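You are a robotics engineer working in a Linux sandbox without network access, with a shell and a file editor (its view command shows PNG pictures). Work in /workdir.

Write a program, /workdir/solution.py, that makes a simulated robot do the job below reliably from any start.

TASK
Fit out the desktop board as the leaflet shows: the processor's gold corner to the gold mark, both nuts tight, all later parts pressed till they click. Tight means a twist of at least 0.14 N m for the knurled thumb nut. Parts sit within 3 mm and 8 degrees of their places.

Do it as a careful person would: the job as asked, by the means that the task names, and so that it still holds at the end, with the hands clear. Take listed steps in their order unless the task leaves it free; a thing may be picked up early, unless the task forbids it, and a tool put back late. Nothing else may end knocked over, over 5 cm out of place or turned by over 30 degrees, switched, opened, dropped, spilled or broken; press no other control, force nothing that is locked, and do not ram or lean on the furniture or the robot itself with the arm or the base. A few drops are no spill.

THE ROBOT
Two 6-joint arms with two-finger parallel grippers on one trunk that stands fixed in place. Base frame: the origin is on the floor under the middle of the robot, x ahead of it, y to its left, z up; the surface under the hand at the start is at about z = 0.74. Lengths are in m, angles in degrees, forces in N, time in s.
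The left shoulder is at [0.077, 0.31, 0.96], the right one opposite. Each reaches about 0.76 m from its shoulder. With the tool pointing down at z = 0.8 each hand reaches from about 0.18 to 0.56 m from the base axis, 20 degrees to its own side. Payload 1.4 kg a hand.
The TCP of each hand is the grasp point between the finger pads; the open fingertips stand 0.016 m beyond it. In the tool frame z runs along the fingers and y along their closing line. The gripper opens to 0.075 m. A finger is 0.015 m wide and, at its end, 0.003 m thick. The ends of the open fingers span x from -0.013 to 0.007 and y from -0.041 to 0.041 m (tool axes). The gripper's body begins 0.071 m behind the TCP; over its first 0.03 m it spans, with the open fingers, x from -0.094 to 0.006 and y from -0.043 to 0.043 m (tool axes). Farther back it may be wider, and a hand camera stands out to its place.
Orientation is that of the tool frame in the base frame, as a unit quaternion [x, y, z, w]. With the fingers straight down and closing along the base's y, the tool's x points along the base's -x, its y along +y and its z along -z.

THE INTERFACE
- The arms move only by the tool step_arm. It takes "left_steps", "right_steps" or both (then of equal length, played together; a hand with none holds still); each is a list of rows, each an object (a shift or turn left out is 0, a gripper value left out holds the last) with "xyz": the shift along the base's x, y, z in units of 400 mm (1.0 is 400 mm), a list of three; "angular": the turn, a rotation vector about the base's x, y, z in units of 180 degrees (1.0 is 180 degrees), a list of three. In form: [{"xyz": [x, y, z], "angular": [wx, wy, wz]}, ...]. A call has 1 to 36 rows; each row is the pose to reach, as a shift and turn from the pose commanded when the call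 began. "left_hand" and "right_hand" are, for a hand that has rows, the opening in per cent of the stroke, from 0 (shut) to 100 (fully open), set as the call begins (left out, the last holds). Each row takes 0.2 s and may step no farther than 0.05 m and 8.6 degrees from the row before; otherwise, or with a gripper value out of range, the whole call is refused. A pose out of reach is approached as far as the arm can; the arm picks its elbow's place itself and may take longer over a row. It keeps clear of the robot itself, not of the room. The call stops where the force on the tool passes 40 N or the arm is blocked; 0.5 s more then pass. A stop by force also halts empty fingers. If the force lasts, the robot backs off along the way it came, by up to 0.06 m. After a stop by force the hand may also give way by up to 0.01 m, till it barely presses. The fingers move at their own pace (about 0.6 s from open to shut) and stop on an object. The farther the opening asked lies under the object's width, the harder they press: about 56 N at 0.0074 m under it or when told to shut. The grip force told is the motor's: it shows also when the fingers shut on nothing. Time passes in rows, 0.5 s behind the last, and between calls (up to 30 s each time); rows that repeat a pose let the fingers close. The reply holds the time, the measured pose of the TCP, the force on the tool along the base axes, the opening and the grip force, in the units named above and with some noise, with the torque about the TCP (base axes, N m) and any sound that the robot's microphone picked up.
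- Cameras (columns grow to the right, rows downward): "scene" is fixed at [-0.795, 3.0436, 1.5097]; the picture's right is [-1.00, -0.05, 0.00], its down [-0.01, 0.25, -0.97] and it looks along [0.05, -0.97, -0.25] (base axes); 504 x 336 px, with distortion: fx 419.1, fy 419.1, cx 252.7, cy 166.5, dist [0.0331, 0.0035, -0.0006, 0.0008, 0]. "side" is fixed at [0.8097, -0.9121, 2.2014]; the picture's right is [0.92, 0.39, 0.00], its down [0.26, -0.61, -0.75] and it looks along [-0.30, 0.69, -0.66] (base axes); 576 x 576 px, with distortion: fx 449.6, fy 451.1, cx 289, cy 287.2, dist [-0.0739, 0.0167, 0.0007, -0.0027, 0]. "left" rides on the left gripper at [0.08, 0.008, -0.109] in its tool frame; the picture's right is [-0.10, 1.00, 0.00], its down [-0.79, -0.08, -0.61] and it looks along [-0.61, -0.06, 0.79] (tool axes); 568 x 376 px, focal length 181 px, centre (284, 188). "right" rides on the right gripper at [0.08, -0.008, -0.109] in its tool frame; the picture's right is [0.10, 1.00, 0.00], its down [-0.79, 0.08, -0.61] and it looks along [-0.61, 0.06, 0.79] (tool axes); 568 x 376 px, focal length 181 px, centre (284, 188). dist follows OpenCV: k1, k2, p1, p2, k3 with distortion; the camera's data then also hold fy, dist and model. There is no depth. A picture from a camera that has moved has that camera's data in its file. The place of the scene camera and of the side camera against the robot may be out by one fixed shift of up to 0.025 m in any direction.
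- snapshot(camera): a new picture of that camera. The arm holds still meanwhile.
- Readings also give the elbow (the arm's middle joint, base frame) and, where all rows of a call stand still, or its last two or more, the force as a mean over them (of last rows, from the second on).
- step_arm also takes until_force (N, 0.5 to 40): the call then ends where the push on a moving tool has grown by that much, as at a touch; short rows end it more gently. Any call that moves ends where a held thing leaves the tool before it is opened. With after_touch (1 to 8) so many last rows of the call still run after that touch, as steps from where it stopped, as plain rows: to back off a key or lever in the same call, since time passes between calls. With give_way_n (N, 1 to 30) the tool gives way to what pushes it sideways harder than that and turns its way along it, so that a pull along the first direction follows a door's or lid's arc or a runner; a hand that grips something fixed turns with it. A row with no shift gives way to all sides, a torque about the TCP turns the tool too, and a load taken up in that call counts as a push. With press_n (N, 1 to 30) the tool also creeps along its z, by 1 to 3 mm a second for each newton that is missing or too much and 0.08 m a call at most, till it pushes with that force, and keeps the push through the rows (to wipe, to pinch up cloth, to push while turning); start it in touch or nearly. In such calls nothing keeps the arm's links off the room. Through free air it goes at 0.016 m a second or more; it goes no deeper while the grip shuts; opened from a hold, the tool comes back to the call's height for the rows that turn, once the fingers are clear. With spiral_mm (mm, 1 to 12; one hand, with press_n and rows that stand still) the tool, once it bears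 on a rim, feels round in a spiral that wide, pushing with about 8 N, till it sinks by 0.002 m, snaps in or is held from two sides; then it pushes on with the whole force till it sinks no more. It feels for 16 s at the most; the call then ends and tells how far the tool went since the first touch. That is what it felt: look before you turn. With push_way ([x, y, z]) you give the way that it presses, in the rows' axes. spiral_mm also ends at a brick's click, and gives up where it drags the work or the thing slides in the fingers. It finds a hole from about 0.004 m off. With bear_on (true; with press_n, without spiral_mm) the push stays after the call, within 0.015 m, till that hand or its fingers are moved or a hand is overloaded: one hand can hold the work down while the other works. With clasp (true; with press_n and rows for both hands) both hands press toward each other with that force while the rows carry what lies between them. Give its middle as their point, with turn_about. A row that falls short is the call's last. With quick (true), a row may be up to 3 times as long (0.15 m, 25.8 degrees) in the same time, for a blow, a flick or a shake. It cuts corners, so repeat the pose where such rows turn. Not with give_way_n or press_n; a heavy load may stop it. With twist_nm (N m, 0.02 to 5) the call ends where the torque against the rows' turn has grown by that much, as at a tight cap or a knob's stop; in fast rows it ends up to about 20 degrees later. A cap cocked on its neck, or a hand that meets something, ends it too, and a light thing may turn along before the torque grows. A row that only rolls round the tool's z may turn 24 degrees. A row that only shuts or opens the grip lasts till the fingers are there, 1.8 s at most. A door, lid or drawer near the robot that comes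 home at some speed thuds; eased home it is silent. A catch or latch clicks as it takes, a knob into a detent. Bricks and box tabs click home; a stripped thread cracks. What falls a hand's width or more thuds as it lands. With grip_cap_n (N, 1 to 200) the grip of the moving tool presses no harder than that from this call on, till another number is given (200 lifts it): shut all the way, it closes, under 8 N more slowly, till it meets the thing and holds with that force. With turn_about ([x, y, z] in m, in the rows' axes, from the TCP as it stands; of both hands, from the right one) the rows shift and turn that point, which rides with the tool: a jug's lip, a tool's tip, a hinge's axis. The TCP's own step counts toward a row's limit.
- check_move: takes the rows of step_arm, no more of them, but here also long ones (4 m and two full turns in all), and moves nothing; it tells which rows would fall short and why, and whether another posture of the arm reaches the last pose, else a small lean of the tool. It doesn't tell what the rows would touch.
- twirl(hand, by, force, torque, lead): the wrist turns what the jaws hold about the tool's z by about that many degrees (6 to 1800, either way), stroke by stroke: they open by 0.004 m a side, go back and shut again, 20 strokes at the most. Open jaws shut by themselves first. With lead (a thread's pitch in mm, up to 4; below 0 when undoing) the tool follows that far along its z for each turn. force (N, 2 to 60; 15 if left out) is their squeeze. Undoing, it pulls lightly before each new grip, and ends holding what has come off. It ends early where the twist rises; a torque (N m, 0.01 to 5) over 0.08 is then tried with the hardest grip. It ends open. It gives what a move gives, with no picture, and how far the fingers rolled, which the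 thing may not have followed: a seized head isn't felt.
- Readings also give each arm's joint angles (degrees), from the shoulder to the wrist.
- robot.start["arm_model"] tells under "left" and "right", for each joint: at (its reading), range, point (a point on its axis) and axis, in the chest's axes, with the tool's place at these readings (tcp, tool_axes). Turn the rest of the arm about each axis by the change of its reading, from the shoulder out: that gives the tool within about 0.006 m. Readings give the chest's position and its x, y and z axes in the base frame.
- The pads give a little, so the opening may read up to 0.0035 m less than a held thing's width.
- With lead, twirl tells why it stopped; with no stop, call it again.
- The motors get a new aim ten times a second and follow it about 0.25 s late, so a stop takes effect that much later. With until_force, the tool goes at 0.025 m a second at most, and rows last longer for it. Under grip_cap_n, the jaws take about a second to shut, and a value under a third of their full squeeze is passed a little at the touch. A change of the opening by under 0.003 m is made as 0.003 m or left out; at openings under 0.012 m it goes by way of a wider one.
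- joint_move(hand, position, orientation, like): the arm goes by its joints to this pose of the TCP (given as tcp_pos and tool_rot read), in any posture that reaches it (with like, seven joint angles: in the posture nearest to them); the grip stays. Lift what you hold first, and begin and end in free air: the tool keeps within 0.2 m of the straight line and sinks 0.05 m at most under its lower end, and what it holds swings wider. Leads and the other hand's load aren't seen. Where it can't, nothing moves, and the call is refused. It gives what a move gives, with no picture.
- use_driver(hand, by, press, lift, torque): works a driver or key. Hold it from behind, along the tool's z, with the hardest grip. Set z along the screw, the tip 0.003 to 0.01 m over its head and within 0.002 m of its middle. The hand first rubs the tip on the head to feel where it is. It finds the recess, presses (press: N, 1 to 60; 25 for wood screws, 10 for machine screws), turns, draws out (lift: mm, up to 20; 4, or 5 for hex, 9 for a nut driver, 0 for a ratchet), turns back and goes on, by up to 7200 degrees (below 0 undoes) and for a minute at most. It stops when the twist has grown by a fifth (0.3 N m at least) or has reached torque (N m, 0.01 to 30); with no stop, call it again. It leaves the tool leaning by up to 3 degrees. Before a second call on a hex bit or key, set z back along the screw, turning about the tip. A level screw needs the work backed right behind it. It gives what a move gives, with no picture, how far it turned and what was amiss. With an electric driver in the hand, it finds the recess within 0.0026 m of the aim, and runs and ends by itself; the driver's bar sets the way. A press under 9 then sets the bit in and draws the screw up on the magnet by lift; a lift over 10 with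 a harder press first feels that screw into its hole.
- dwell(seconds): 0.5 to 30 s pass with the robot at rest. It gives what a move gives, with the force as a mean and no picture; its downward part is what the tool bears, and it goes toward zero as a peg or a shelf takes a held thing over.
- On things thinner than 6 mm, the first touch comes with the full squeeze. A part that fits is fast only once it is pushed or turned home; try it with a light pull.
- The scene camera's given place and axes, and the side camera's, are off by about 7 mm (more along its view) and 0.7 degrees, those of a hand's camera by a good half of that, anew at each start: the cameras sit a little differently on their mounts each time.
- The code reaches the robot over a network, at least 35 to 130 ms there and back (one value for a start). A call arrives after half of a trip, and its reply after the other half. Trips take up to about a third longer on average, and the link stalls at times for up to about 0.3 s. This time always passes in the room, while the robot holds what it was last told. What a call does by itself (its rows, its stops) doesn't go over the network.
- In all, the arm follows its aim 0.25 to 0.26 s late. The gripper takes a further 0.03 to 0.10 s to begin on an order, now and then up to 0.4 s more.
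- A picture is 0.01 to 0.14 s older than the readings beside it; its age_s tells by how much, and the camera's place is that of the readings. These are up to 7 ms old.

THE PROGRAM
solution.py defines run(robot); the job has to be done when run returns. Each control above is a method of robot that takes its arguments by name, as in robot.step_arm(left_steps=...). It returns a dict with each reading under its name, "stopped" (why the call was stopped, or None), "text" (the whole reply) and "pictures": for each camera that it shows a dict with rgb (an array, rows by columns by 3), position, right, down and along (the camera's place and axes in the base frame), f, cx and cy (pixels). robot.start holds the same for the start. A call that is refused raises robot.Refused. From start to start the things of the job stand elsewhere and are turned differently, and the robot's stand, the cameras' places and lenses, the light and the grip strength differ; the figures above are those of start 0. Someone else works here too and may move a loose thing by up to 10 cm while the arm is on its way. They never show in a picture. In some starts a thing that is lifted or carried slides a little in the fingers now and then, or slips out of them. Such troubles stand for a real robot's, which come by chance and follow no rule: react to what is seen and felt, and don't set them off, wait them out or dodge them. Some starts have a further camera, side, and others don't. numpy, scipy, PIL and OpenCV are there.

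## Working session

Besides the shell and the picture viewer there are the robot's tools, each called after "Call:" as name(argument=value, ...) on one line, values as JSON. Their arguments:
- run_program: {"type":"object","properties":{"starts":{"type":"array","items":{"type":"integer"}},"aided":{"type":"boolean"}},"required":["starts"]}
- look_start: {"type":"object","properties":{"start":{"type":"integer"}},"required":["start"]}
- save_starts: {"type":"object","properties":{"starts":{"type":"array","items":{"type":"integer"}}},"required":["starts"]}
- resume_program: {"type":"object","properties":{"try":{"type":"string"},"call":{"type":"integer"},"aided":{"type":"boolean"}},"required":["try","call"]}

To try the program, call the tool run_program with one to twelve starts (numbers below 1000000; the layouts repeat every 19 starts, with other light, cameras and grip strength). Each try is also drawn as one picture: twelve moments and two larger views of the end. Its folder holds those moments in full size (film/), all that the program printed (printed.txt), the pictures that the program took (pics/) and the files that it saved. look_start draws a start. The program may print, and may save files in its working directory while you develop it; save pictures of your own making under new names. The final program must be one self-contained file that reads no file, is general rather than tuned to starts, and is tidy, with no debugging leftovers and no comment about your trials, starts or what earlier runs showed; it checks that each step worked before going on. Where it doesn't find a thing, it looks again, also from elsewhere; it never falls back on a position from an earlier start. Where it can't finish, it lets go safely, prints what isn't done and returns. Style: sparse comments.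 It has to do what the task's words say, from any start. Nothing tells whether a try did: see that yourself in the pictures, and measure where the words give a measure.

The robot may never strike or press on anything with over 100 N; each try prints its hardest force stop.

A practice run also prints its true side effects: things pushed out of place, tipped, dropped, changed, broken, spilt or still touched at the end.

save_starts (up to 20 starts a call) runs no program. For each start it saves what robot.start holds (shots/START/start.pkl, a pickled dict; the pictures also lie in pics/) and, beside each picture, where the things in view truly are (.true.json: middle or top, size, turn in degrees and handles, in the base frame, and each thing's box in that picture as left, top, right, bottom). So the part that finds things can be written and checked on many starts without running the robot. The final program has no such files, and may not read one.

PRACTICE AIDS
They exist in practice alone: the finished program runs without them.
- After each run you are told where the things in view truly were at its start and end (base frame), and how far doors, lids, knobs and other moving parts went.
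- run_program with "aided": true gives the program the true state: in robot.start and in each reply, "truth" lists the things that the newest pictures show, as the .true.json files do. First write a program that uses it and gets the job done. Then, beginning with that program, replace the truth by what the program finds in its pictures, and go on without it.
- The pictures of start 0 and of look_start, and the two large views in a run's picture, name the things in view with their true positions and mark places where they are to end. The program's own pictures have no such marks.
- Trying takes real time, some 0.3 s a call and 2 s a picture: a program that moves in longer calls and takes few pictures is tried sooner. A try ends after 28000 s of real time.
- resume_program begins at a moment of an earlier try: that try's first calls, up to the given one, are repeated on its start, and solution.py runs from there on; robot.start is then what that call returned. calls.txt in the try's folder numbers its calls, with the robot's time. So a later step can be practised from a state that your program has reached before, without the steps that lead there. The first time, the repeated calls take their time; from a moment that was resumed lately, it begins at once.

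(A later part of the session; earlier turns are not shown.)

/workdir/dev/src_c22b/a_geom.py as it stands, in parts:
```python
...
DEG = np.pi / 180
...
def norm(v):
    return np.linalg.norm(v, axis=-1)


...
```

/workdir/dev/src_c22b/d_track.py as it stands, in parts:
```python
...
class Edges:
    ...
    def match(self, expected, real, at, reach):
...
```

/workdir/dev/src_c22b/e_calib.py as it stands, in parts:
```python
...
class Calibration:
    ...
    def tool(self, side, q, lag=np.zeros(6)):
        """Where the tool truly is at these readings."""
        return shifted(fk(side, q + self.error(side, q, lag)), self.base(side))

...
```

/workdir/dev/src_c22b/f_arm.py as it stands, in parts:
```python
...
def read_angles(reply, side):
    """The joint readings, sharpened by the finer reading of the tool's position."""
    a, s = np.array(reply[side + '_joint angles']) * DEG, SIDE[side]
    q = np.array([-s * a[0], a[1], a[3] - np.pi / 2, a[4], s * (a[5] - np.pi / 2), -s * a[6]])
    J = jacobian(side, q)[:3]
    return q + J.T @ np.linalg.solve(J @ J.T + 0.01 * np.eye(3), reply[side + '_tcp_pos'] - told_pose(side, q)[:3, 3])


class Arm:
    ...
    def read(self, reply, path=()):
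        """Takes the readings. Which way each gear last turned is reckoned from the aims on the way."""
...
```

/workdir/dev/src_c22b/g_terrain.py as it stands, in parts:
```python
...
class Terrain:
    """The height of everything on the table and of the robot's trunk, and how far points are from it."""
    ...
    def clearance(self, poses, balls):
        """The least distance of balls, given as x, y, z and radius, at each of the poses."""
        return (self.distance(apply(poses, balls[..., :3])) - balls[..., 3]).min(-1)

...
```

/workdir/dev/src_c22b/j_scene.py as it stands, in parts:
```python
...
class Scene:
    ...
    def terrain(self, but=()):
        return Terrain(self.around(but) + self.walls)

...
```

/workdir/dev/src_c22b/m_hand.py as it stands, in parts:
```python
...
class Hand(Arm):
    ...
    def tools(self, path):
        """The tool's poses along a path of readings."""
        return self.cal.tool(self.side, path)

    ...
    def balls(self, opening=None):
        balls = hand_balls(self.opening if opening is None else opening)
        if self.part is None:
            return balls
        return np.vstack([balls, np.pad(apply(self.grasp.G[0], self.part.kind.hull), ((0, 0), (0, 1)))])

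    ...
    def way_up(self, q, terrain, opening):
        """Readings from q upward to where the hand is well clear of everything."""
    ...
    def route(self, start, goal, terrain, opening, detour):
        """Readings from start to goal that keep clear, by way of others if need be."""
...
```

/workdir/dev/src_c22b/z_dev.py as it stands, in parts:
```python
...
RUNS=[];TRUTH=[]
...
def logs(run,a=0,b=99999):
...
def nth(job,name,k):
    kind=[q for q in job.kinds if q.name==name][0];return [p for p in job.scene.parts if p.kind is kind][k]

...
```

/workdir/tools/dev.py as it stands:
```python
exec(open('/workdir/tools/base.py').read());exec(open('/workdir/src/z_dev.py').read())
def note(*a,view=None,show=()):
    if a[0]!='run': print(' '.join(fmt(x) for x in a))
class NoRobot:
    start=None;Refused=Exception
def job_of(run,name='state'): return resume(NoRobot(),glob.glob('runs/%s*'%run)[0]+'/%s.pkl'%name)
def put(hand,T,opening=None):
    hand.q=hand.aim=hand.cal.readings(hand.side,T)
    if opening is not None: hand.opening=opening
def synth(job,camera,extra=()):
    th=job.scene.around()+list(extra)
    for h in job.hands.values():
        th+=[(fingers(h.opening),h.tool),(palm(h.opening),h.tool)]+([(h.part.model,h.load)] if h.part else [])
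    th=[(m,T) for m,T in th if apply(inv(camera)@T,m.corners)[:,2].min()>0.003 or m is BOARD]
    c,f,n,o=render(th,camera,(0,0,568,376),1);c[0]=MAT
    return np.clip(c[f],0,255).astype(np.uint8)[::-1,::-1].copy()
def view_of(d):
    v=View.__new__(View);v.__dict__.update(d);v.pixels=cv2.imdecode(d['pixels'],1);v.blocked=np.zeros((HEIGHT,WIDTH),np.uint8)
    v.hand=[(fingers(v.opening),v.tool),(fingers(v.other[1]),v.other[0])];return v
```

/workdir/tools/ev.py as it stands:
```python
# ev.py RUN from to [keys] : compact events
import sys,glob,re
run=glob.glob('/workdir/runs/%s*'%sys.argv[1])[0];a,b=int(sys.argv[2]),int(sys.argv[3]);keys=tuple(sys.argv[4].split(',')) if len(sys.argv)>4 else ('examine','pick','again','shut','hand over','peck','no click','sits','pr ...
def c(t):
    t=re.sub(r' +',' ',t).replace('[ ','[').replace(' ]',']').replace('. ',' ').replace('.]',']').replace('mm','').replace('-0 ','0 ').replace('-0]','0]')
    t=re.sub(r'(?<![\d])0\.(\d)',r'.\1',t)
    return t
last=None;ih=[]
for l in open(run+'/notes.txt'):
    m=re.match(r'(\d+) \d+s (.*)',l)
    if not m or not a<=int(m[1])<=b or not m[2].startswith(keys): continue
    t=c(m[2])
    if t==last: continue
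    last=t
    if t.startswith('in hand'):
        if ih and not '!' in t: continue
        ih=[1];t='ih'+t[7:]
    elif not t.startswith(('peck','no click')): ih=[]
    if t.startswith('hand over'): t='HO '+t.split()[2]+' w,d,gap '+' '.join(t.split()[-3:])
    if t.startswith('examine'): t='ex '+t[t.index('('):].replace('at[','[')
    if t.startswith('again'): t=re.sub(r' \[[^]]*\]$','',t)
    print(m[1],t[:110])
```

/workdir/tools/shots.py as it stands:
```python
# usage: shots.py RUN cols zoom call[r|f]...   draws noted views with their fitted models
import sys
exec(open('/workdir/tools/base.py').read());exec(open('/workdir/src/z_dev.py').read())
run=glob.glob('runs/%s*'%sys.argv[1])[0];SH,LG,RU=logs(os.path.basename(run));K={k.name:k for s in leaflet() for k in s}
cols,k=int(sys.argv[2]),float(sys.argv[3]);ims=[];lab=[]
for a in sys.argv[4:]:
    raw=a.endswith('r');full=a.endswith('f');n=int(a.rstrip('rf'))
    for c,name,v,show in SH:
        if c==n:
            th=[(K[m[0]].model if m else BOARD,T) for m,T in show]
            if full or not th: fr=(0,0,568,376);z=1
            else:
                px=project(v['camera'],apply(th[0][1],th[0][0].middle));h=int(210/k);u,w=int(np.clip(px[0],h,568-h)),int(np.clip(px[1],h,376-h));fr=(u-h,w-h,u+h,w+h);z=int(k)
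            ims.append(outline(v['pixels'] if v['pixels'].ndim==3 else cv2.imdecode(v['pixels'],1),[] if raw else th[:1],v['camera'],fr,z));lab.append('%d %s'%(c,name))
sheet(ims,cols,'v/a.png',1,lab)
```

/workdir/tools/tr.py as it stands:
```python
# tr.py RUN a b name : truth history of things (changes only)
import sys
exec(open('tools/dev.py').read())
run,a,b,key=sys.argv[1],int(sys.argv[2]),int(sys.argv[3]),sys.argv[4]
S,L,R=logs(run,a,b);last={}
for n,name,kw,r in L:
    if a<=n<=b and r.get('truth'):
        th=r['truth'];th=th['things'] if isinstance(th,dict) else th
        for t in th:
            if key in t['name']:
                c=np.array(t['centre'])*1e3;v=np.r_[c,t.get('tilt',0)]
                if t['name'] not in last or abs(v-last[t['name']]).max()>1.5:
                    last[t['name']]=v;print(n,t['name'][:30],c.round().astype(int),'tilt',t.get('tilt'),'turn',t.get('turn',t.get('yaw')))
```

View /workdir/v/a.png

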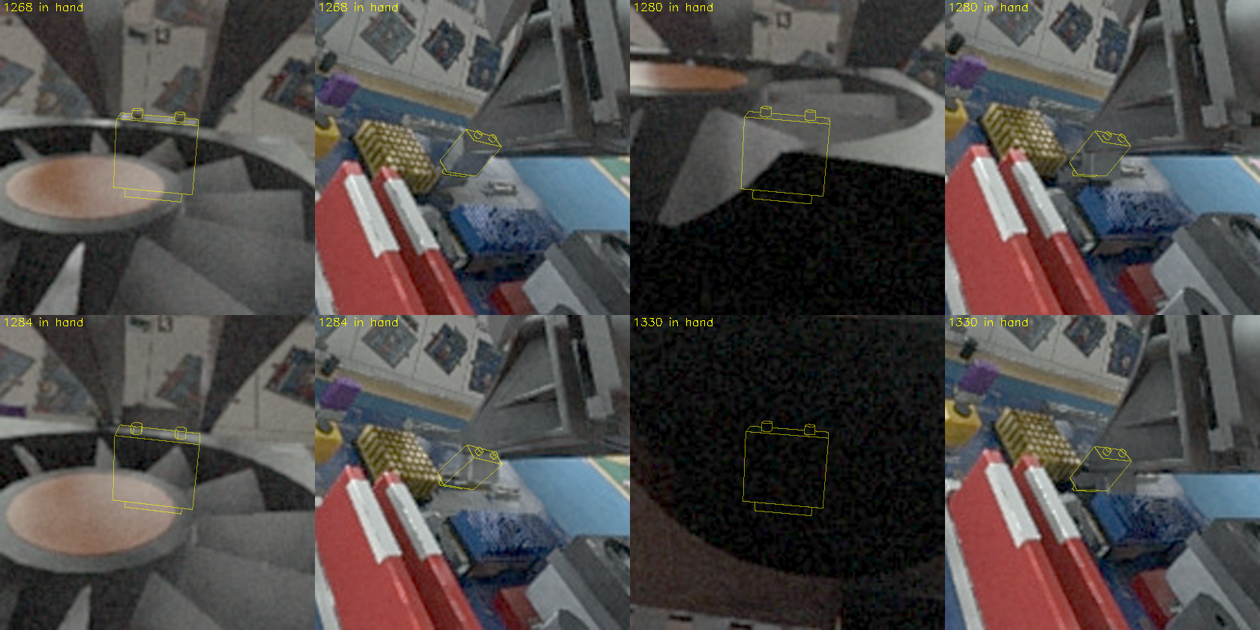

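```bash
cd /workdir && (ulimit -v 3000000; timeout 200 python3 -u tools/tr.py 049_start146 1050 1320 'memory' | cut -c1-70 | head -40); python3 tools/ev.py 049_start146 1056 1130 'pick,shut,SLIP,STUCK,!!,peck,no click,lay,hand,sits,pressed,push' | cut -c1-130 | head -40
```

```text
1050 red memory stick [439 290 763] tilt 0 turn -90.0
1050 red memory stick [520  13 777] tilt 1 turn -90.0
1051 red memory stick [439 290 763] tilt 0 turn -90.0
1051 red memory stick [520  13 777] tilt 1 turn -90.0
1052 red memory stick [439 290 763] tilt 0 turn -90.0
1052 red memory stick [520  12 776] tilt 1 turn -90.0
1053 red memory stick [439 290 763] tilt 0 turn -90.0
1053 red memory stick [520  11 773] tilt 1 turn -90.0
1054 red memory stick [439 290 763] tilt 0 turn -90.0
1054 red memory stick [520  11 773] tilt 1 turn -90.0
1055 red memory stick [439 290 763] tilt 0 turn -90.0
1055 red memory stick [520  11 773] tilt 0 turn -90.0
1056 red memory stick [439 290 763] tilt 0 turn -90.0
1056 red memory stick [520  11 773] tilt 0 turn -90.0
1057 red memory stick [439 290 763] tilt 0 turn -90.0
1057 red memory stick [520  11 773] tilt 0 turn -90.0
1058 red memory stick [439 290 763] tilt 0 turn -90.0
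1058 red memory stick [520  11 773] tilt 0 turn -90.0
1059 red memory stick [439 290 763] tilt 0 turn -90.0
1059 red memory stick [520  11 773] tilt 0 turn -90.0
1060 red memory stick [439 290 763] tilt 0 turn -90.0
1060 red memory stick [520  11 773] tilt 0 turn -90.0
1061 red memory stick [439 290 763] tilt 0 turn -90.0
1061 red memory stick [520  11 773] tilt 0 turn -90.0
1062 red memory stick [439 290 763] tilt 0 turn -90.0
1062 red memory stick [520  11 773] tilt 0 turn -90.0
1063 red memory stick [439 290 763] tilt 0 turn -90.0
1063 red memory stick [520  11 773] tilt 0 turn -90.0
1064 red memory stick [439 290 763] tilt 0 turn -90.0
1064 red memory stick [520  11 773] tilt 0 turn -90.0
1065 red memory stick [439 290 763] tilt 0 turn -91.0
1065 red memory stick [520  11 773] tilt 0 turn -90.0
1066 red memory stick [437 289 789] tilt 0 turn -91.0
1066 red memory stick [520  11 773] tilt 0 turn -90.0
1067 red memory stick [437 289 789] tilt 0 turn -91.0
1067 red memory stick [520  11 773] tilt 0 turn -90.0
1068 red memory stick [513  26 795] tilt 1 turn -91.0
1068 red memory stick [520  11 773] tilt 0 turn -90.0
1069 red memory stick [512  26 795] tilt 1 turn -91.0
1069 red memory stick [520  11 773] tilt 0 turn -90.0
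1060 pick memory stick left at[434 290 784] z[.34 -.03 -.94] y[.01 1 -.02] 7.0 23.0 15.8
1065 shut 6.1 [7] 55
1081 peck 1.2 [-.8 -.9 1 -1.2 1.3 -.2] 6.0 E(0 0 1 t2/1)
1082 push 15 0
1083 push 22 0
1084 !! stopped in row 4 (left hand): the arm was blocked
1086 push 29 0
1090 no click None [.4 -.4 1.4 -.6 .4 -.1] 6.0 E(1 1 1 t1/1)
1094 sits .99/.89/1.0 [-.4 -.6 1.5 -.4 .7 0] E(0 0 1 t1/0)
1101 push 15 0
1102 push 23 0
1103 !! stopped in row 4 (left hand): the arm was blocked (hand on something outside)
1105 push 30 0
1107 !! stopped in row 5 (left hand): the arm was blocked (hand on something outside)
1109 push 36 0
1111 !! stopped in row 4 (left hand): the arm was blocked (hand on something outside)
1113 push 41 0
1116 pressed left at[515 35 807] z[.29 -.17 -.94] y[.5 .86 0] False
1117 sits .95/.85/.6 [.1 .3 -.3 4.5 0 -.4] E(0 0 -1 t4/0)
1125 push 15 0
1126 push 23 0
1127 !! stopped in row 5 (right hand): the arm was blocked (hand on something outside)
1129 push 30 0Traceback (most recent call last):
  File "/workdir/tools/tr.py", line 13, in <module>
    last[t['name']]=v;print(n,t['name'][:30],c.round().astype(int),'tilt',t.get('tilt'),'turn',t.get('turn',t.get('yaw')))
                      ~~~~~^^^^^^^^^^^^^^^^^^^^^^^^^^^^^^^^^^^^^^^^^^^^^^^^^^^^^^^^^^^^^^^^^^^^^^^^^^^^^^^^^^^^^^^^^^^^^^^
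BrokenPipeError: [Errno 32] Broken pipe
```

```bash
cd /workdir && python3 tools/ev.py 049_start145 847 930 'examine,pick,shut,SLIP,STUCK,!!,lay,hand,next,plan,in hand' | cut -c1-130 | head -30; grep -E "^(8[5-9][0-9]) " runs/049_start145/notes.txt | grep " dot " | cut -c1-60 | head -12; cat src/l_plan.py | sed -n '120,263p'
```

```text
850 ex ((1.04 .92 .76) (1.00 .85 .76) (.63 .41 .54) (.58 .40 .54)) [348 -17 745] z[.05 -1 .04] y[-1 -.05 0] E?
850 plan 6.31 False True
850 pick buzzer right at[349 -34 754] z[-.03 .74 -.67] y[-1 -.05 0] 11.9 27.9 16.4
861 shut 10.9 [11.9] 56
863 ih .65/.89/.9 [-.3 -.1 0 0 .5 0]
863 next [inf] 4.18 False True
866 lay down at[347 -177 740] z[0 0 1] y[.24 -.97 0] at[345 -180 742] z[.01 .02 1] y[.25 -.97 .02]
871 ex ((1.06 .93 .48) (1.04 .94 .49) (.50 .38 .30) (.55 .36 .27)) [345 -178 740] z[0 0 1] y[-.02 1 0] E?
871 plan 1.54 False False
871 pick buzzer left at[347 -171 762] z[-.12 -.48 -.87] y[.97 -.24 0] 11.9 27.9 13.3
882 shut 11.1 [11.9] 56
884 ih .73/.67/.9 [-1.5 -.2 .2 0 -.1 0]
884 next [.24] .24 False False
888 ih .58/.82/1.0 [-.3 .1 -2 -.3 .8 .2]
890 ih .57/.93/.9! [-2.2 -.5 3.7 -.5 -1 -1.6]
890 next [inf] inf False False
890 STUCK there is no way to get the buzzer to its place
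894 lay down at[362 113 756] z[0 0 -1] y[.5 -.87 0] at[358 116 755] z[-.01 .02 -1] y[.5 -.87 -.02]
899 ex ((1.15 .97 .38) (1.12 .98 .38) (.68 .48 .22) (.40 .37 .23)) [354 115 740] z[0 0 1] y[-.06 1 0] E?
899 plan 1.54 False False
899 pick buzzer left at[349 111 762] z[.41 .27 -.87] y[-.55 .84 0] 11.9 27.9 13.3
903 shut 10.9 [11.9] 56
905 ih .64/.70/1.0 [-2 0 -.3 0 -1 0]
905 next [inf] inf False False
905 STUCK there is no way to get the buzzer to its place
908 lay down at[362 113 756] z[0 0 -1] y[.5 -.87 0] at[360 118 756] z[-.01 .02 -1] y[.5 -.87 -.03]
913 ex ((1.12 .92 .46) (1.10 .93 .46) (.76 .51 .29) (.64 .46 .30)) [358 116 740] z[0 .01 1] y[.02 1 -.01] E?
913 plan 1.53 False False
913 pick buzzer left at[355 110 762] z[.25 .42 -.87] y[-.86 .51 0] 11.9 27.9 13.3
923 shut 10.9 [11.9] 56
850 2168s dot -1 0.51 21 21
863 2203s dot 1 0.99 94 19.63
871 2225s dot 1 0.97 205 53
884 2258s dot 1 0.43 45 31
888 2268s dot 1 0.41 58 46
890 2271s dot -1 0.43 69 63
899 2297s dot 1 0.96 167 58
        self.seats, self.terrain, self.loose = scene.board @ part.seat @ part.kind.seatings, scene.terrain([part]), scene.loose(part)
        self.ends = {side: rate_seats(cal, side, grasps, self.seats, self.terrain)[0] + grasps.cost for side in SIDE}
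        self.relays, self.rests, self.effort = {}, None, 1

    def spots(self, pitch):
        """Level places on the mat and the rack."""
        scene, terrain = self.scene, self.terrain
        spots = apply(scene.board, np.array(list(itertools.product(*[np.arange(*b, pitch) for b in scene.mat.T], [0]))))
        spots[:, 2] = terrain.height(spots)
        level = terrain.height(spots, -3) < np.minimum(spots[:, 2], TABLE_Z + 0.006) + 0.001
        edge = np.min([terrain.height(spots + 0.013 * way) for way in (X, Y, -X, -Y)], 0) < spots[:, 2] - 0.001
        rack = (spots[:, 1] > scene.board[1, 3]) & ~edge & (self.kind.name != 'thumb nut')
        return spots[level & (spots[:, 0] > 0.33) & ((spots[:, 2] < TABLE_Z + 0.002) | rack)]

    def free(self, poses):
        """Those poses at which the part lies clear of everything."""
        if len(poses) > 4000:
            return np.vstack([self.free(half) for half in np.array_split(poses, 2)])
        outline = apply(poses, self.kind.hull[::3])
        return poses[(self.terrain.height(outline, 4).max(1) < outline[..., 2].min(1) + 0.002) & (self.loose.height(outline, 7).max(1) == 0)]

    def straight(self, poses):
        """For each pose at rest, the cost of taking the part from there straight to its seat."""
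        cost = np.full(len(poses), np.inf)
        for side, chosen in [(side, varied(self.ends[side], 100)) for side in SIDE]:
            picks = rate_picks(self.cal, side, self.grasps[chosen], poses, self.terrain, self.loose)
            cost = np.minimum(cost, (picks + self.ends[side][chosen]).min(1, initial=np.inf))
        return cost + 2 * (apply(poses, self.kind.hull)[..., 2].min(-1) > TABLE_Z + 0.002)

    def prospects(self, poses):
        """Roughly the cost of going on from each pose at rest. For hand-overs it is best if both arms can take the part."""
        grasps = self.grasps[varied(self.grasps.cost, 300)]
        picks = [(rate_picks(self.cal, side, grasps, poses, self.terrain, self.loose) + grasps.cost).min(1) for side in SIDE]
        least = min(30, *[ends.min() for ends in self.ends.values()])
        return np.minimum(self.straight(poses), least + 5 + np.minimum(picks, 20).mean(0) + np.minimum(np.min(picks, 0), 30))

    def roughly(self, rate, poses):
        """The cost of some poses, allowing for a part that comes to lie a little off."""
        cost = rate(poses)
        shaken = [rate(pose(rz(yaw * DEG) @ poses[:, :3, :3], poses[:, :3, 3] + np.array([x, y, 0]) * MM))
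                  for x, y, yaw in ((5, 0, 7), (-5, 0, 7), (0, 5, -7), (0, -5, -7))]
        return (cost + np.minimum(shaken, cost + 8).sum(0)) / 5

    def resting(self):
        """Poses on the mat from which a hand can take the part straight to its seat, each with the cost of that."""
        if self.rests is None:
            spots, chance, found = self.spots(0.02), np.random.default_rng(self.part.layings), []
            spots = spots[(self.terrain.height(spots, -1) < TABLE_Z + 0.012) & (spots[:, 0] < 0.62) & (abs(spots[:, 1]) < 0.42)]
            for rest in self.kind.steady:
                poses = self.kind.lying(rest, chance.uniform(0, 2 * np.pi, (12, len(spots))), spots).reshape(-1, 4, 4)
                poses = chance.permutation(self.free(poses))[:700 if self.kind.turns else 2000]
                poses = poses[varied(self.straight(poses), 40)]
                found.append((poses, self.roughly(self.straight, poses)))
            self.rests = [np.concatenate(a) for a in zip(*found)]
        return self.rests

    def takers(self, side, relayed):
        """Grasps with the cost of all that follows them: the seating, or else one more hand-over."""
        if not relayed:
            chosen = varied(self.ends[side], 250 * self.effort)
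            return self.grasps[chosen], self.ends[side][chosen]
        if side not in self.relays:
            last = varied(self.ends[OTHER[side]], 60)
            middle = varied(self.grasps.cost, 40000 * self.effort // max(len(last), 1))
            cost = np.full(len(middle), np.inf)
            for k in last:
                pairs = rate_pairs(self.grasps[middle], self.grasps[np.full(len(middle), k)])
                cost = np.minimum(cost, pairs + self.ends[OTHER[side]][k] + self.grasps.cost[middle] + 1)
            chosen = varied(cost, 250)
            self.relays[side] = self.grasps[middle[chosen]], cost[chosen]
        return self.relays[side]

    def meeting(self, side, given, taken):
        """The cost of the best pose in the air for a hand-over, and the giver's pose there."""
        givers, across = MEETINGS[side], given.G[0] @ inv(taken.G[0])
        ready = across @ pose(p=-STAND_OFF * Z)
        eye = (ready @ self.cal.mount(OTHER[side]))[None, :3, 3]
        seen = in_view(self.kind, given.G[0], eye, [(np.eye(4), given.width[0]), (ready, taken.width[0] + HANDING)])[0]
        if seen < 0.25:
            return np.inf, None
        takers = givers @ across
        qa, qb = self.cal.reach(side, givers), self.cal.reach(OTHER[side], takers)
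        back = pose(p=-STAND_OFF * Z)
        backed = self.cal.reach(OTHER[side], takers @ back)[1], self.cal.reach(side, givers @ back)[1] + 3 * DEG
        room = np.min([qa[1], qb[1], *backed, 72 * DEG - abs(qb[0][:, 0])], 0)
        cost = 2 * lack(room, 35 * DEG) + 0.3 * (2 + givers[:, 2, 2] + takers[:, 2, 2]) + abs(givers[:, 2, 3] - 0.87) * 4
        cost += 5 * lack(seen, 0.8) + 3 * lack(np.minimum(givers[:, 0, 3], takers[:, 0, 3]) - 0.28, 0.1)
        ok = np.argsort(np.where(room > 7 * DEG, cost, np.inf))[:min(120, (room > 7 * DEG).sum())]
        links = link_balls(side, qa[0][ok]), link_balls(OTHER[side], qb[0][ok])
        gaps = [norm(links[0][:, :, None] - links[1][:, None]).min((1, 2)) - 2 * LINK_RADIUS]
        for tools, balls in ((givers[ok], links[1]), (takers[ok], links[0])):
            gaps += [np.minimum(*hand_distance(apply(inv(tools), balls), 0.075)).min(1) - LINK_RADIUS,
                     self.terrain.clearance(shifted(tools, -0.01 * Z), hand_balls(0.075)),
                     self.terrain.clearance(tools @ back @ pose(p=-0.015 * Z), BODY_BALLS)]
        ok = ok[np.min(gaps, 0) > 0.02]
        return (cost[ok[0]], givers[ok[0]]) if len(ok) else (np.inf, None)

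    def best(self, starts):
        """The best first step. starts: for each arm the grasps it can begin with, their costs, and those of seating."""
        best = Step(None, None, np.inf)
        for side, (grasps, cost, seating) in starts.items():
            k = np.argmin(cost + seating)
            if cost[k] + seating[k] < best.cost:
                best = Step(side, grasps[[k]], cost[k] + seating[k])
        least, passing = min(ends.min() for ends in self.ends.values()), 4 * (self.kind.name == 'buzzer') + 1.5 * (self.kind.radius < 0.02)
        for side, (grasps, cost, _) in starts.items():
            before = cost + LAYING.get(self.kind.name, 2.5) + 3 * self.part.layings
            if before.min() + least + 1.5 < best.cost:
                best = self.laying(side, grasps[varied(before, 150)], before[varied(before, 150)], best)
        for relayed in (False, True):
            for side, (grasps, cost, _) in starts.items():
                before = cost + passing * (1 + relayed)
                if before.min() + (HAND_OVER + 1.5) * (1 + relayed) < best.cost:
                    takers, after = self.takers(OTHER[side], relayed)
                    chosen = varied(before, 60000 * self.effort // max(len(after), 1))
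                    best = self.handing(side, grasps[chosen], before[chosen], takers, after, best)
        if best.side is None and self.effort == 1 and min(cost.min() for _, cost, _ in starts.values()) + least < np.inf:
            self.relays, self.effort = {}, 2
            return self.best(starts)
        return best

    def laying(self, side, grasps, before, best):
        poses, after = self.resting()
        total = rate_holds(self.cal, side, grasps, shifted(poses, 0.002 * Z), self.terrain, PICKING, self.loose) + after[:, None] + before
        if total.min(initial=np.inf) >= best.cost:
            return best
        at, k = np.unravel_index(total.argmin(), total.shape)
        return Step(side, grasps[[k]], total[at, k], rest=poses[at])

    def handing(self, side, givers, before, takers, after, best):
        total = (before[:, None] + after).ravel()
        order = np.argsort(total)[:np.isfinite(total).sum()]
        for first in range(0, len(order), 2500):
            batch = order[first:first + 2500]
            if total[batch[0]] + HAND_OVER + 1 > best.cost:
                break
            i, j = np.divmod(batch, len(after))
            cost = total[batch] + rate_pairs(givers[i], takers[j])
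            for k in varied(cost, 10):
                if cost[k] + 0.6 < best.cost:
                    extra, meeting = self.meeting(side, givers[i[[k]]], takers[j[[k]]])
                    if cost[k] + extra < best.cost:
                        best = Step(side, givers[i[[k]]], cost[k] + extra, meeting, takers[j[[k]]])
        return best
```

```bash
cd /workdir && cat > tools/tr.py <<'E'
# tr.py RUN a b name : truth history of things (changes only)
import sys
exec(open('tools/dev.py').read())
run,a,b,key=sys.argv[1],int(sys.argv[2]),int(sys.argv[3]),sys.argv[4]
S,L,R=logs(run,a,b);last=[];out=[]
for n,name,kw,r in L:
    if a<=n<=b and r.get('truth'):
        th=r['truth'];th=th['things'] if isinstance(th,dict) else th
        now=[np.r_[np.array(t['centre'])*1e3,t.get('tilt',0),t.get('turn',t.get('yaw',0))] for t in th if key in t['name']]
        for v in now:
            if not any(abs(v-w).max()<1.1 for w in last[-6:]): last.append(v);out.append('%d:%s'%(n,' '.join('%.0f'%x for x in v)))
            else: last.append([w for w in last if abs(v-w).max()<1.1][-1])
print(' | '.join(out))
E
(ulimit -v 3000000; timeout 200 python3 -u tools/tr.py 049_start146 1066 1320 'memory';  python3 -u tools/tr.py 049_start142 720 800 'memory'; python3 -u tools/tr.py 049_start151 1230 1400 'memory'); python3 tools/ev.py 049_start151 1235 1330 'examine,pick,shut,SLIP,STUCK,!!,again,arrive,plan' | cut -c1-130 | head -40
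```

```text
1066:437 289 789 0 -91 | 1066:520 11 773 0 -90 | 1068:513 26 795 1 -91 | 1072:520 32 780 0 -90 | 1075:521 30 780 0 -90 | 1078:520 31 774 1 -90 | 1101:520 34 774 13 -90 | 1104:520 34 774 11 -90 | 1105:520 33 774 9 -90 | 1106:520 32 774 6 -90 | 1107:520 28 774 11 -90 | 1113:520 29 774 9 -90 | 1116:520 31 774 0 -90 | 1123:520 32 774 2 -90 | 1124:520 32 774 4 -90 | 1125:520 35 774 13 -90 | 1126:520 35 774 16 -90 | 1142:526 40 834 16 -90 | 1143:544 89 752 82 45 | 1222:545 89 752 82 49 | 1223:548 89 781 82 50 | 1225:390 -74 933 45 44 | 1230:389 -76 933 45 44 | 1235:514 33 798 0 -90 | 1236:514 32 796 1 -90 | 1239:519 31 777 0 -90 | 1242:521 31 778 1 -90 | 1245:522 33 779 1 -90 | 1248:522 34 782 1 -90 | 1249:520 31 775 1 -90 | 1252:523 32 782 0 -90 | 1253:518 31 777 1 -90 | 1254:523 33 784 0 -90 | 1257:521 32 777 1 -90 | 1258:520 31 774 1 -90 | 1272:520 28 774 12 -90 | 1273:520 28 774 14 -90 | 1275:520 32 774 1 -90 | 1277:520 35 774 15 -90 | 1284:520 36 774 17 -90 | 1288:520 34 774 11 -90 | 1290:520 31 774 0 -90 | 1298:520 32 774 4 -90 | 1299:520 25 773 23 -90 | 1301:520 30 774 6 -90 | 1303:520 28 774 11 -90 | 1304:520 28 774 13 -90 | 1305:520 31 774 3 -90 | 1309:520 30 774 6 -90 | 1311:520 28 774 11 -90 | 1312:520 29 774 9 -90 | 1313:520 31 774 0 -90
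720:465 29 793 1 -90 | 720:470 11 773 0 -90 | 721:471 31 779 1 -90 | 725:472 31 783 1 -89 | 728:471 30 778 1 -90 | 731:471 32 778 1 -90 | 732:473 30 783 1 -90 | 735:470 31 774 1 -90 | 758:470 35 774 15 -90 | 761:470 32 774 6 -90 | 764:470 35 774 14 -90 | 765:470 30 774 2 -90 | 766:470 31 774 0 -90 | 767:470 30 774 4 -90 | 768:470 27 774 14 -90 | 770:470 28 775 12 -90 | 773:470 31 774 0 -90 | 781:470 27 774 14 -90 | 783:470 28 774 11 -90 | 784:470 31 774 0 -90 | 786:470 32 774 3 -90
1230:454 337 746 100 90 | 1230:520 11 774 1 -90 | 1297:454 336 747 100 93 | 1321:457 348 744 94 91 | 1322:475 648 3 90 -28
1239 ex ((.59 .86 1)) [442 297 748] z[.04 -.01 1] y[.2 .98 .01] E(-11 -40 19 t3/100)
1239 plan .74 False False
1239 pick memory stick left at[438 298 785] z[.38 -.07 -.92] y[.2 .98 .01] 7.0 23.0 18.6
1241 again .28/.50/1.0 [.7 -.7 .3 -.3 -.1 .1] E(-11 -41 19 t2/100)
1243 ex ((.68 .85 1)) [440 298 748] z[.05 0 1] y[.2 .98 -.01] E(-14 -39 19 t3/100)
1243 plan 1.36 False False
1243 pick memory stick left at[398 307 784] z[.21 -.05 -.98] y[.2 .98 -.01] 7.0 23.0 21.1
1245 again .24/.53/1.0 [1.7 -.3 .5 -.1 0 .5] E(-12 -39 20 t3/100)
1247 ex ((.68 .87 1)) [442 297 749] z[.05 .01 1] y[.2 .98 -.02] E(-12 -40 20 t3/100)
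1247 plan 1.53 False False
1247 pick memory stick left at[476 291 784] z[.44 -.11 -.89] y[.2 .98 -.02] 7.0 23.0 21.7
1249 again .49/.76/1.0! [1.8 -1 .6 1 -1.9 .3] E(-10 -41 21 t1/100)
1250 arrive [-.8 -.9 .8]
1251 shut .00 [7] 41
1255 ex ((.67 .86 1)) [443 297 750] z[.03 0 1] y[.2 .98 -.01] E(-11 -40 21 t2/100)
1255 plan 1.80 False False
1255 pick memory stick left at[382 310 783] z[.14 -.04 -.99] y[.2 .98 -.01] 7.0 23.0 22.5
1257 again .32/.33/1.0 [1.9 2.1 -.4 -.7 .5 -1.1] E(-9 -37 21 t2/100)
1259 ex ((.63 .85 1)) [444 297 750] z[.04 .03 1] y[.2 .98 -.03] E(-10 -39 21 t3/100)
1259 plan 1.86 False False
1259 pick memory stick left at[435 300 788] z[.72 -.17 -.67] y[.2 .98 -.03] 7.0 23.0 16.6
1261 again .35/.51/1.0 [.4 -1.2 1.3 .7 -.5 -.7] E(-10 -41 23 t2/100)
1263 ex ((.57 .86 1)) [444 297 752] z[.03 .01 1] y[.19 .98 -.02] E(-10 -40 23 t2/100)
1263 plan 1.94 False False
1263 pick memory stick left at[397 307 789] z[.6 -.13 -.79] y[.19 .98 -.02] 7.0 23.0 17.7
1265 again .36/.41/1.0 [-1.2 -2 -.3 0 0 -1.9] E(-11 -42 23 t2/100)
1266 arrive [-.8 -.5 1.5]
1268 again .37/.67/1.0 [-1.3 -.3 -1.2 -.5 -.2 -.2] E(-11 -40 22 t2/100)
1269 arrive [-1 -.6 -.2]
1270 shut .00 [7] 41
1274 ex ((.65 .87 1)) [443 297 752] z[.03 .02 1] y[.19 .98 -.03] E(-11 -40 23 t2/100)
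1274 plan 2.02 False False
1274 pick memory stick left at[495 288 786] z[.53 -.13 -.84] y[.19 .98 -.03] 7.0 23.0 20.4
1276 again .65/.72/1.0! [-.2 0 .1 2.5 -.4 .1] E(-11 -40 23 t2/100)
1277 arrive [-.9 -.3 .2]
1278 shut .00 [7] 44
1282 ex ((.66 .87 1)) [442 298 752] z[.04 0 1] y[.2 .98 -.01] E(-12 -39 23 t2/100)
1282 plan 2.15 False False
1282 pick memory stick left at[377 311 790] z[.53 -.11 -.84] y[.2 .98 -.01] 7.0 23.0 16.8
1284 again .31/.30/1.0 [1 -.3 .5 -.3 .3 0] E(-10 -40 23 t2/100)
```

```bash
cd /workdir && (ulimit -v 3000000; timeout 200 python3 -u tools/shots.py 049_start151 3 2 1239 1239r 1263;  python3 -u tools/tr.py 049_start151 500 1230 'memory'); cat > tools/exs.py <<'E'
# exs.py RUNS : best look/share of examine per kind, split by true error
import sys,glob,re,collections,numpy as np
d=collections.defaultdict(list)
for pre in sys.argv[1].split(','):
  for run in sorted(glob.glob('/workdir/runs/%s*'%pre)):
    for l in open(run+'/notes.txt'):
        m=re.match(r'\d+ \d+s examine ([a-z ]+) \(\((\S+) (\S+) ([^ )]+)\).*E\((\S+) (\S+) (\S+) ',l)
        if m and 'mm' not in m[2]+m[3]+m[4]:
            e=np.linalg.norm([float(x) for x in m.groups()[4:]]);d[m[1],m[4]=='1',e<7].append((float(m[2]),float(m[3])))
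for k in sorted(d):
    v=np.array(d[k])
    if k[1]: print(k,len(v),'look',np.percentile(v[:,0],(0,10,50,90,100)).round(2),'share',np.percentile(v[:,1],(0,10,50,100)).round(2))
E
python3 tools/exs.py 047,048,049
```

```text
500:438 291 763 0 -90 | 500:438 245 763 0 -90 | 794:388 -586 755 0 -90 | 851:440 291 763 0 -90 | 851:441 245 763 0 -90 | 852:448 306 767 3 -97 | 852:443 261 768 3 -97 | 853:449 304 765 15 -101 | 853:440 256 767 3 -101 | 1213:454 337 746 101 90 | 1213:440 255 767 5 -101 | 1214:439 255 801 6 -102 | 1216:510 7 798 2 -91 | 1220:521 13 779 2 -90 | 1223:518 12 778 1 -90 | 1224:522 10 783 1 -90 | 1227:520 11 774 1 -90
('clock cell', True, np.False_) 29 look [0.22 0.46 0.67 0.86 0.94] share [0.48 0.5  0.64 0.99]
('clock cell', True, np.True_) 48 look [0.43 0.54 0.78 0.97 1.26] share [0.51 0.59 0.74 0.99]
('drive heat sink', True, np.True_) 20 look [0.49 0.61 0.72 0.88 0.96] share [0.49 0.54 0.64 0.84]
('fan', True, np.True_) 4 look [0.46 0.46 0.47 0.48 0.49] share [0.57 0.59 0.66 0.67]
('memory stick', True, np.False_) 22 look [0.28 0.57 0.68 0.73 0.83] share [0.22 0.85 0.87 0.9 ]
('memory stick', True, np.True_) 61 look [0.83 0.96 1.01 1.07 1.12] share [0.59 0.67 0.79 0.97]
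('processor', True, np.True_) 24 look [0.95 0.96 1.03 1.07 1.1 ] share [0.79 0.87 0.91 0.96]
('socket frame', True, np.True_) 24 look [1.07 1.07 1.11 1.13 1.15] share [0.52 0.57 0.62 0.69]
('stick drive', True, np.True_) 24 look [0.84 1.06 1.1  1.13 1.14] share [0.85 0.87 0.93 0.96]
('video card', True, np.False_) 6 look [0.23 0.26 0.33 0.45 0.51] share [0.25 0.26 0.3  0.42]
('video card', True, np.True_) 18 look [0.72 0.77 0.84 0.94 0.97] share [0.53 0.63 0.74 0.89]
```

View /workdir/v/a.png

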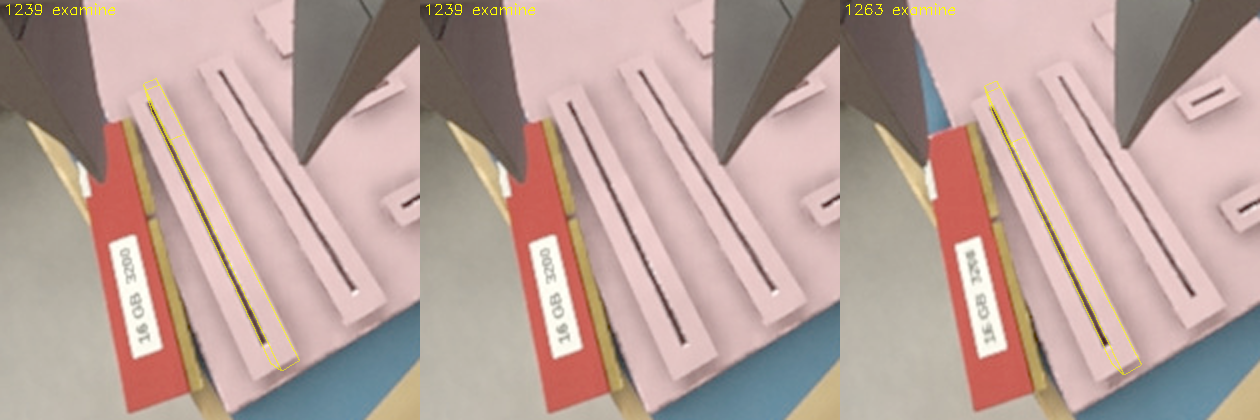

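```bash
cd /workdir && cat src/f_arm.py | sed -n '1,105p' | grep -v '^$' | head -95; cat > t161.py <<'E'
exec(open('tools/dev.py').read())
for run,st,n,side,goal,op in (('049_start151','after_clock_cell',1035,'right',None,None),('049_start134','after_clock_cell',1029,'right',1031,0)):
    job=job_of(run,st);S,L,R=logs(run,n-3,n+3);rep={m:r for m,name,kw,r in L if name!='snapshot'}
    for s,h in job.hands.items():
        h.q=h.aim=np.array(rep[n][s+'_joint angles'])[[0,1,3,4,5,6]]*DEG;h.opening=rep[n][s+'_grip_width'];h.part=None
    h=job.hands[side];terrain=job.scene.terrain()
    g=h.parking if goal is None else np.array(rep[goal][side+'_joint angles'])[[0,1,3,4,5,6]]*DEG
    fan=nth(job,'fan',0);ft=Terrain([(fan.model,fan.T)],0)
    up,down=h.way_up(h.q,terrain,h.opening),h.way_up(g,terrain,h.opening)[::-1]
    across=h.route(up[-1],down[0],terrain,h.opening,0)
    print(run,h.tool[:3,3],'q',h.q/DEG,len(up),len(across),len(down))
    stops=[*up,*across[1:]]
    for a,b in zip(stops,stops[1:]):
        p=np.linspace(a,b,12);T=h.tools(p)
        print((T[-1,:3,3]*1e3).round(),(ft.clearance(T,h.balls())*1e3).round())
E
(ulimit -v 3000000; timeout 200 python3 -u t161.py)
```

```text
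# ---------------------------------------------------------------- driving the arms
FRICTION = DEG * np.array([[0.38, 0.485, 0.28, 0.75, 0.64, 0.66], [0, 0.091, 0.131, 0.29, 0, 0]])
SAG = -DEG * np.array([0, 0.016, 0.041, 0.15, 1, 0])
STIFFNESS = np.array([66, 66, 66, 15, 9, 9.])
def friction(side, q):
    """The middle and the half width of the band of aims that leave the joints at rest."""
    load = weight_torque(side, q)
    return SAG * load, FRICTION[0] + FRICTION[1] * abs(load)
def read_pose(reply, side):
    return pose(Rotation.from_quat(reply[side + '_tool_rot']).as_matrix(), reply[side + '_tcp_pos'])
def nominal_mount(side):
    s = SIDE[side]
    axes = [[-0.0976 * s, -0.78687, -0.60936], [0.99523, -0.0769 * s, -0.0601 * s], [0.00043 * s, -0.61231, 0.79062]]
    return pose(Rotation.from_matrix(axes).as_matrix(), (0.08, 0.008 * s, -0.109))
def read_angles(reply, side):
    """The joint readings, sharpened by the finer reading of the tool's position."""
    a, s = np.array(reply[side + '_joint angles']) * DEG, SIDE[side]
    q = np.array([-s * a[0], a[1], a[3] - np.pi / 2, a[4], s * (a[5] - np.pi / 2), -s * a[6]])
    J = jacobian(side, q)[:3]
    return q + J.T @ np.linalg.solve(J @ J.T + 0.01 * np.eye(3), reply[side + '_tcp_pos'] - told_pose(side, q)[:3, 3])
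class Arm:
    """One arm in the terms of its own readings: what it was told, and where it has got to."""
    BACKLASH = 0.15 * DEG
    def __init__(self, robot, side):
        self.robot, self.side = robot, side
        self.q = self.aim = read_angles(robot.start, side)
        self.lag, self.clicks, self.other, self.adrift = np.zeros(6), 0, None, False
        self.read(robot.start)
    def take(self, reply, path=()):
        """Takes a reply. A click counts one up, and a pop, with which a part comes out again, one down."""
        for sounds in re.findall('heard:(.*)', reply['text']):
            self.clicks += len(re.findall('click|snap', sounds)) - sounds.count('pop')
        self.read(reply, path)
        self.other.read(reply)
    def read(self, reply, path=()):
        """Takes the readings. Which way each gear last turned is reckoned from the aims on the way."""
        q, last = read_angles(reply, self.side), self.q
        sag, band = friction(self.side, q)
        for aim in list(path) + [None]:
            now = q if aim is None else np.clip(last, aim - sag - band, aim - sag + band)
            if aim is None and len(path):
                now = np.where(abs(now - last) < 0.7 * DEG, np.where((now - last) * self.lag < 0, last, now), now)
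            self.lag, last = np.clip(self.lag + (now - last) / self.BACKLASH, -1, 1), now
        self.q, self.reply = q, reply
        self.opening, self.force = reply[self.side + '_grip_width'], np.array(reply[self.side + '_ft_force'])
    def ramp(self, start, goal, pace=1.0):
        """Joint angles from start to goal in steps that one row allows."""
        ends = fk(self.side, np.linspace(start, goal, 9))
        length = norm(np.diff(ends[:, :3, 3], axis=0)).max() / 0.042
        angle = norm(rotvec(ends[1:, :3, :3] @ ends[:-1, :3, :3].transpose(0, 2, 1))).max() / (7.5 * DEG)
        rows = max(1, int(np.ceil(8 * max(length, angle, abs(goal - start).max() / (8 * 9 * DEG)) / pace)))
        return list(np.linspace(start, goal, rows + 1)[1:])
    def play(self, path, opening=None, rest=2, **options):
        """Follows aims, and rests at the last so that the slow wrist arrives."""
        path = list(path) + [path[-1]] * rest
        for first in range(0, len(path), 36):
            part = np.array(path[first:first + 36])
            base = told_pose(self.side, self.aim)
            steps = [difference(T, base) for T in told_pose(self.side, part)]
            call = {self.side + '_steps': [{'xyz': list(s[:3] / 0.4), 'angular': list(s[3:] / np.pi)} for s in steps]}
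            if opening is not None:
                call[self.side + '_hand'] = float(np.clip(opening / 0.075 * 100, 0, 100))
            reply = self.robot.step_arm(**call, **options)
            self.take(reply, part)
            self.aim, self.peak = part[-1], self.force
            if 'out of reach' in reply['text']:
                reply['stopped'] = reply['stopped'] or 'out of reach'
            if reply['stopped']:
                self.other.stay()
                self.stay()
                break
        return reply
    def stay(self):
        """Makes the present pose the commanded one, which is unknown after a stop of either arm."""
        position, orientation, like = [self.reply[self.side + key] for key in ('_tcp_pos', '_tool_rot', '_joint angles')]
        self.aim, self.adrift = self.q, False
        try:
            self.take(self.robot.joint_move(hand=self.side, position=position, orientation=orientation, like=like))
        except self.robot.Refused:
            note('REFUSED stay')
            self.adrift = True
    def picture(self):
        shot = self.robot.snapshot(camera=self.side)['pictures'][self.side]
        return View(self.side, shot['rgb'], self.q, self.lag, self.opening)
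049_start151 [ 0.06 -0.09  0.76] q [ 36.   66.6  45.2  36.8  92.5 -73.9] 3 2 1
[238.  27. 835.] [-351. -402. -433. -357. -354. -343. -283. -270. -239. -236.   10.   21.]
[246.  24. 905.] [21. 21. 21. 26. 26. 26. 26. 26. 26. 26. 26. 26.]
[ 269. -454.  976.] [26. 26. 26. 26. 26. 26. 26. 26. 26. 26. 26. 26.]Traceback (most recent call last):
  File "/workdir/t161.py", line 3, in <module>
    job=job_of(run,st);S,L,R=logs(run,n-3,n+3);rep={m:r for m,name,kw,r in L if name!='snapshot'}
  File "<string>", line 6, in job_of
  File "<string>", line 80, in resume
  File "src/i_kinds.py", line 71, in leaflet
    [Kind('fan', fan(), [(*SOCKET, 40)], 4, 3.5, 'up | down')],
                 ~~~^^
TypeError: 'Part' object is not callable
```

```bash
cd /workdir && cat > t161.py <<'E'
exec(open('tools/dev.py').read())
for run,st,n,side,goal,op in (('049_start151','after_clock_cell',1035,'right',None,None),('049_start134','after_clock_cell',1029,'right',1031,0)):
    job=job_of(run,st);S,L,R=logs(run,n-3,n+3);rep={m:r for m,name,kw,r in L if name!='snapshot'}
    for s,h in job.hands.items():
        h.q=h.aim=read_angles(rep[n],s);h.opening=rep[n][s+'_grip_width'];h.part=None
    h=job.hands[side];terrain=job.scene.terrain()
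    g=h.parking if goal is None else read_angles(rep[goal],side)
    f=nth(job,'fan',0);ft=Terrain([(f.model,f.T)],0)
    up,down=h.way_up(h.q,terrain,h.opening),h.way_up(g,terrain,h.opening)[::-1]
    across=h.route(up[-1],down[0],terrain,h.opening,0)
    print(run,h.tool[:3,3],'q',h.q/DEG,len(up),len(across),len(down))
    stops=[*up,*across[1:]]
    for a,b in zip(stops,stops[1:]):
        p=np.linspace(a,b,12 if len(stops)>3 else 30);T=h.tools(p)
        print((T[-1,:3,3]*1e3).round(),(b/DEG).round(),(ft.clearance(T,h.balls())*1e3).round().astype(int))
E
(ulimit -v 3000000; timeout 200 python3 -u t161.py)
```

```text
049_start151 [0.6  0.03 0.82] q [ 36.    66.64 -44.81  36.77  -2.49 -73.9 ] 1 2 1
[ 269. -454.  976.] [-35.   7.   8.  76.  -1.  -0.] [26 26 26 24 26 26 26 26 26 26 26 26 26 26 26 26 26 26 26 26 26 26 26 26 26 26 26 26 26 26]
049_start134 [ 0.58 -0.11  0.79] q [  7.8   79.65 -62.39  72.68  28.29 104.6 ] 5 4 3
[ 573. -107.  808.] [  8.  76. -58.  72.  28. 104.] [8 9 9 9 9 9 9 9 9 7 7 8]
[ 569. -109.  823.] [  8.  73. -55.  73.  28. 104.] [8 9 6 7 6 6 6 6 6 6 6 6]
[ 565. -110.  837.] [  7.  70. -53.  73.  28. 104.] [ 6  6  6  6  6  7  8  9  9 10 11 12]
[ 561. -112.  852.] [  7.  68. -52.  74.  28. 104.] [12 13 15 16 17 18 20 21 22 24 25 26]
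[ 588. -112.  871.] [ 16.  55. -38.  45.   9.  13.] [26 26 26 25 26 26 26 26 26 26 26 26]
[575. -97. 851.] [ 18.  57. -38.  46.  10.   9.] [26 26 26 26 26 26 26 26 26 26 26 26]
[ 569. -100.  825.] [ 17.  60. -39.  48.  10.  17.] [26 26 26 26 26 26 26 26 23 22 22 21]
```

```bash
cd /workdir && sed -n '1,64p;85,106p' src/i_kinds.py | grep -v '^$'; cat tools/ed.py; cat x16.py
```

```text
# ---------------------------------------------------------------- the leaflet
RESTS = {'up': np.eye(3), 'front': ry(-np.pi / 2), 'back': ry(np.pi / 2), 'left': rx(-np.pi / 2), 'right': rx(np.pi / 2),
         'down': rx(np.pi)}
HOMES = {'memory stick': (0, (-75.5, 33.8, 6), (-75.5, 80.3, 6)), 'video card': (0, (144.5, -6.5, 6)), 'clock cell': (0, (78.4, -81.8, 5)),
         'processor': (1, (-36, 67, 12.7)), 'socket frame': (1, (-29, -60, 12.7)), 'stick drive': (1, (43, 51.5, 12.7)),
         'drive heat sink': (1, (47, -59, 12.7))}
DIAGONALS = [(1, 2, angle) for angle in (-35, -25, 25, 35)]
LEANS, JUST_INSIDE = (-26, -18, -10, 0, 10, 18, 26), 0.0034
class Kind:
    """A kind of part. turns: how often it fits in a full turn. entry: its height over the seat at the first touch.
    Its rests are named after the side that lies below, the usual ones before the bar. body: its shape for grasps.
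    skews: slanted grasps that hold it. plain: its look without fine ribs. tab: which of its solids can be pinched alone.
    leans: the angles at which it may be let go just inside its seat, for a press to bring it home.
    cants: leans that a slot allows. shown: what can be seen of it in its foam. A broad part lies flat in its seat."""
    def __init__(self, name, solids, seats, turns, entry, rests, body=None, skews=(), plain=None, tab=None, leans=(), shown=None):
        self.name, self.model, self.turns, self.entry = name, Model(solids), turns, entry * MM
        self.seats = [pose(p=np.array(seat) * MM) for seat in seats]
        self.skin, self.radius = Skin(self.model), norm(self.model.high - self.model.middle)
        self.rests = {name: RESTS[name] for name in rests.replace('|', '').split()}
        self.clicks = name not in ('processor', 'socket frame', 'cooler', 'thumb nut')
        self.stop = 0.005 if name == 'thumb nut' else 0
        sole = np.ptp(self.model.corners[self.model.corners[:, 2] < self.model.low[2] + MM], axis=0)[:2]
        self.broad, self.foot = sole.min() > 0.0138, sole.max() / 2 * bool(turns)
        self.at_home = Kind(name, shown, seats, turns, entry, rests) if shown else self
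        self.usual = rests.split('|')[0].split()
        stands = sole.min() > 0.0115
        self.steady = ['up'] * int(stands) + [rest for rest in self.usual if rest != 'up'] or list(self.rests)[1:]
        self.body, self.skews = body or [solid for solid in solids if solid.hard], skews
        self.plain, self.tab = Model(plain) if plain else self.model, tab and solids[tab]
        self.twins = pose(rz(np.arange(turns or 24) * 2 * np.pi / (turns or 24)))
        tipped = [pose(ry(a), (-0.0017 * np.sin(a), 0, self.model.high[0] * abs(np.sin(a)) + self.entry - JUST_INSIDE)) @ self.twins
                  for a in np.radians(leans)]
        self.seatings = np.vstack([self.twins] + tipped)
        self.cants = np.vstack([pose(ry(a * DEG)) @ self.twins for a in (-6, -3, 3, 6)])[:99 * bool(skews)]
        self.hull = np.vstack([solid.corners for solid in self.body] + [self.skin.points[::4]])
    def apart(self, A, B):
        """The distance and the angle between two poses, as far as they can be told apart."""
        turned = A[:3, :3].T @ B[:3, :3]
        cosine = (np.einsum('nij,ij->n', self.twins[:, :3, :3], turned).max() - 1) / 2 if self.turns else turned[2, 2]
        return norm(apply(A, self.model.middle) - apply(B, self.model.middle)), np.arccos(np.clip(cosine, -1, 1))
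    def lies_as_usual(self, T):
        return any(RESTS[rest][2] @ T[2, :3] > 0.9 for rest in self.usual)
    def lying(self, rest, yaw, at, tilt=np.eye(3)):
        """Poses on a rest, with the part's middle over the given points and its lowest corner on their level."""
        R = tilt @ RESTS[rest]
        drop = ((self.model.corners - self.model.middle) @ R[2]).min()
        R = rz(yaw) @ R
        return pose(R, at - drop * Z - R @ self.model.middle)
class Part:
    """One part: its pose, if known. Its state is home, loose, held, astray on the board, or seated."""
    def __init__(self, kind, number):
        self.kind, self.model, homes = kind, kind.model, HOMES.get(kind.name)
        self.home, self.state = homes and (homes[0], homes[1 + number]), 'home' if homes else 'loose'
        self.T, self.last, self.trust, self.fast, self.spent = None, None, 0, False, 0
        self.seat, self.turns, self.decoys, self.pressed = kind.seats[number], 0, [], []
        self.presses, self.layings, self.fetches, self.misses, self.drags = 0, 0, 0, 0, [0, 0]
    def lose(self, place):
        self.T, self.last, self.state, self.trust = None, place, 'loose', 0
    @property
    def sight(self):
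        return self.kind.at_home if self.state == 'home' else self.kind
    @property
    def middle(self):
        return apply(self.T, self.model.middle)
def sub(f,a,b,n=1):
    s=open('/workdir/src/'+f).read();assert a in s,(f,a);open('/workdir/src/'+f,'w').write(s.replace(a,b) if n==0 else s.replace(a,b,n))
def between(f,a,b,new):
    s=open('/workdir/src/'+f).read();i=s.index(a);j=s.index(b,i+1) if b else len(s);open('/workdir/src/'+f,'w').write(s[:i]+new+s[j:])
LATE=('memory','secur','buzz','start','wire','netw','video')
def run(robot):
    job=begin(robot);m=re.search(r'start(\d+)',os.getcwd());late=int(m[1])%2 if m else int(robot.start['left_tcp_pos'][0]*1e4)%2
    print('late' if late else 'early',os.getcwd()[-30:])
    guard(job,lambda:(job.survey(),save(job,'after_survey'),whole(job,LATE if late else None,skip=('thumb nut',),budget=260,minutes=48)))
```

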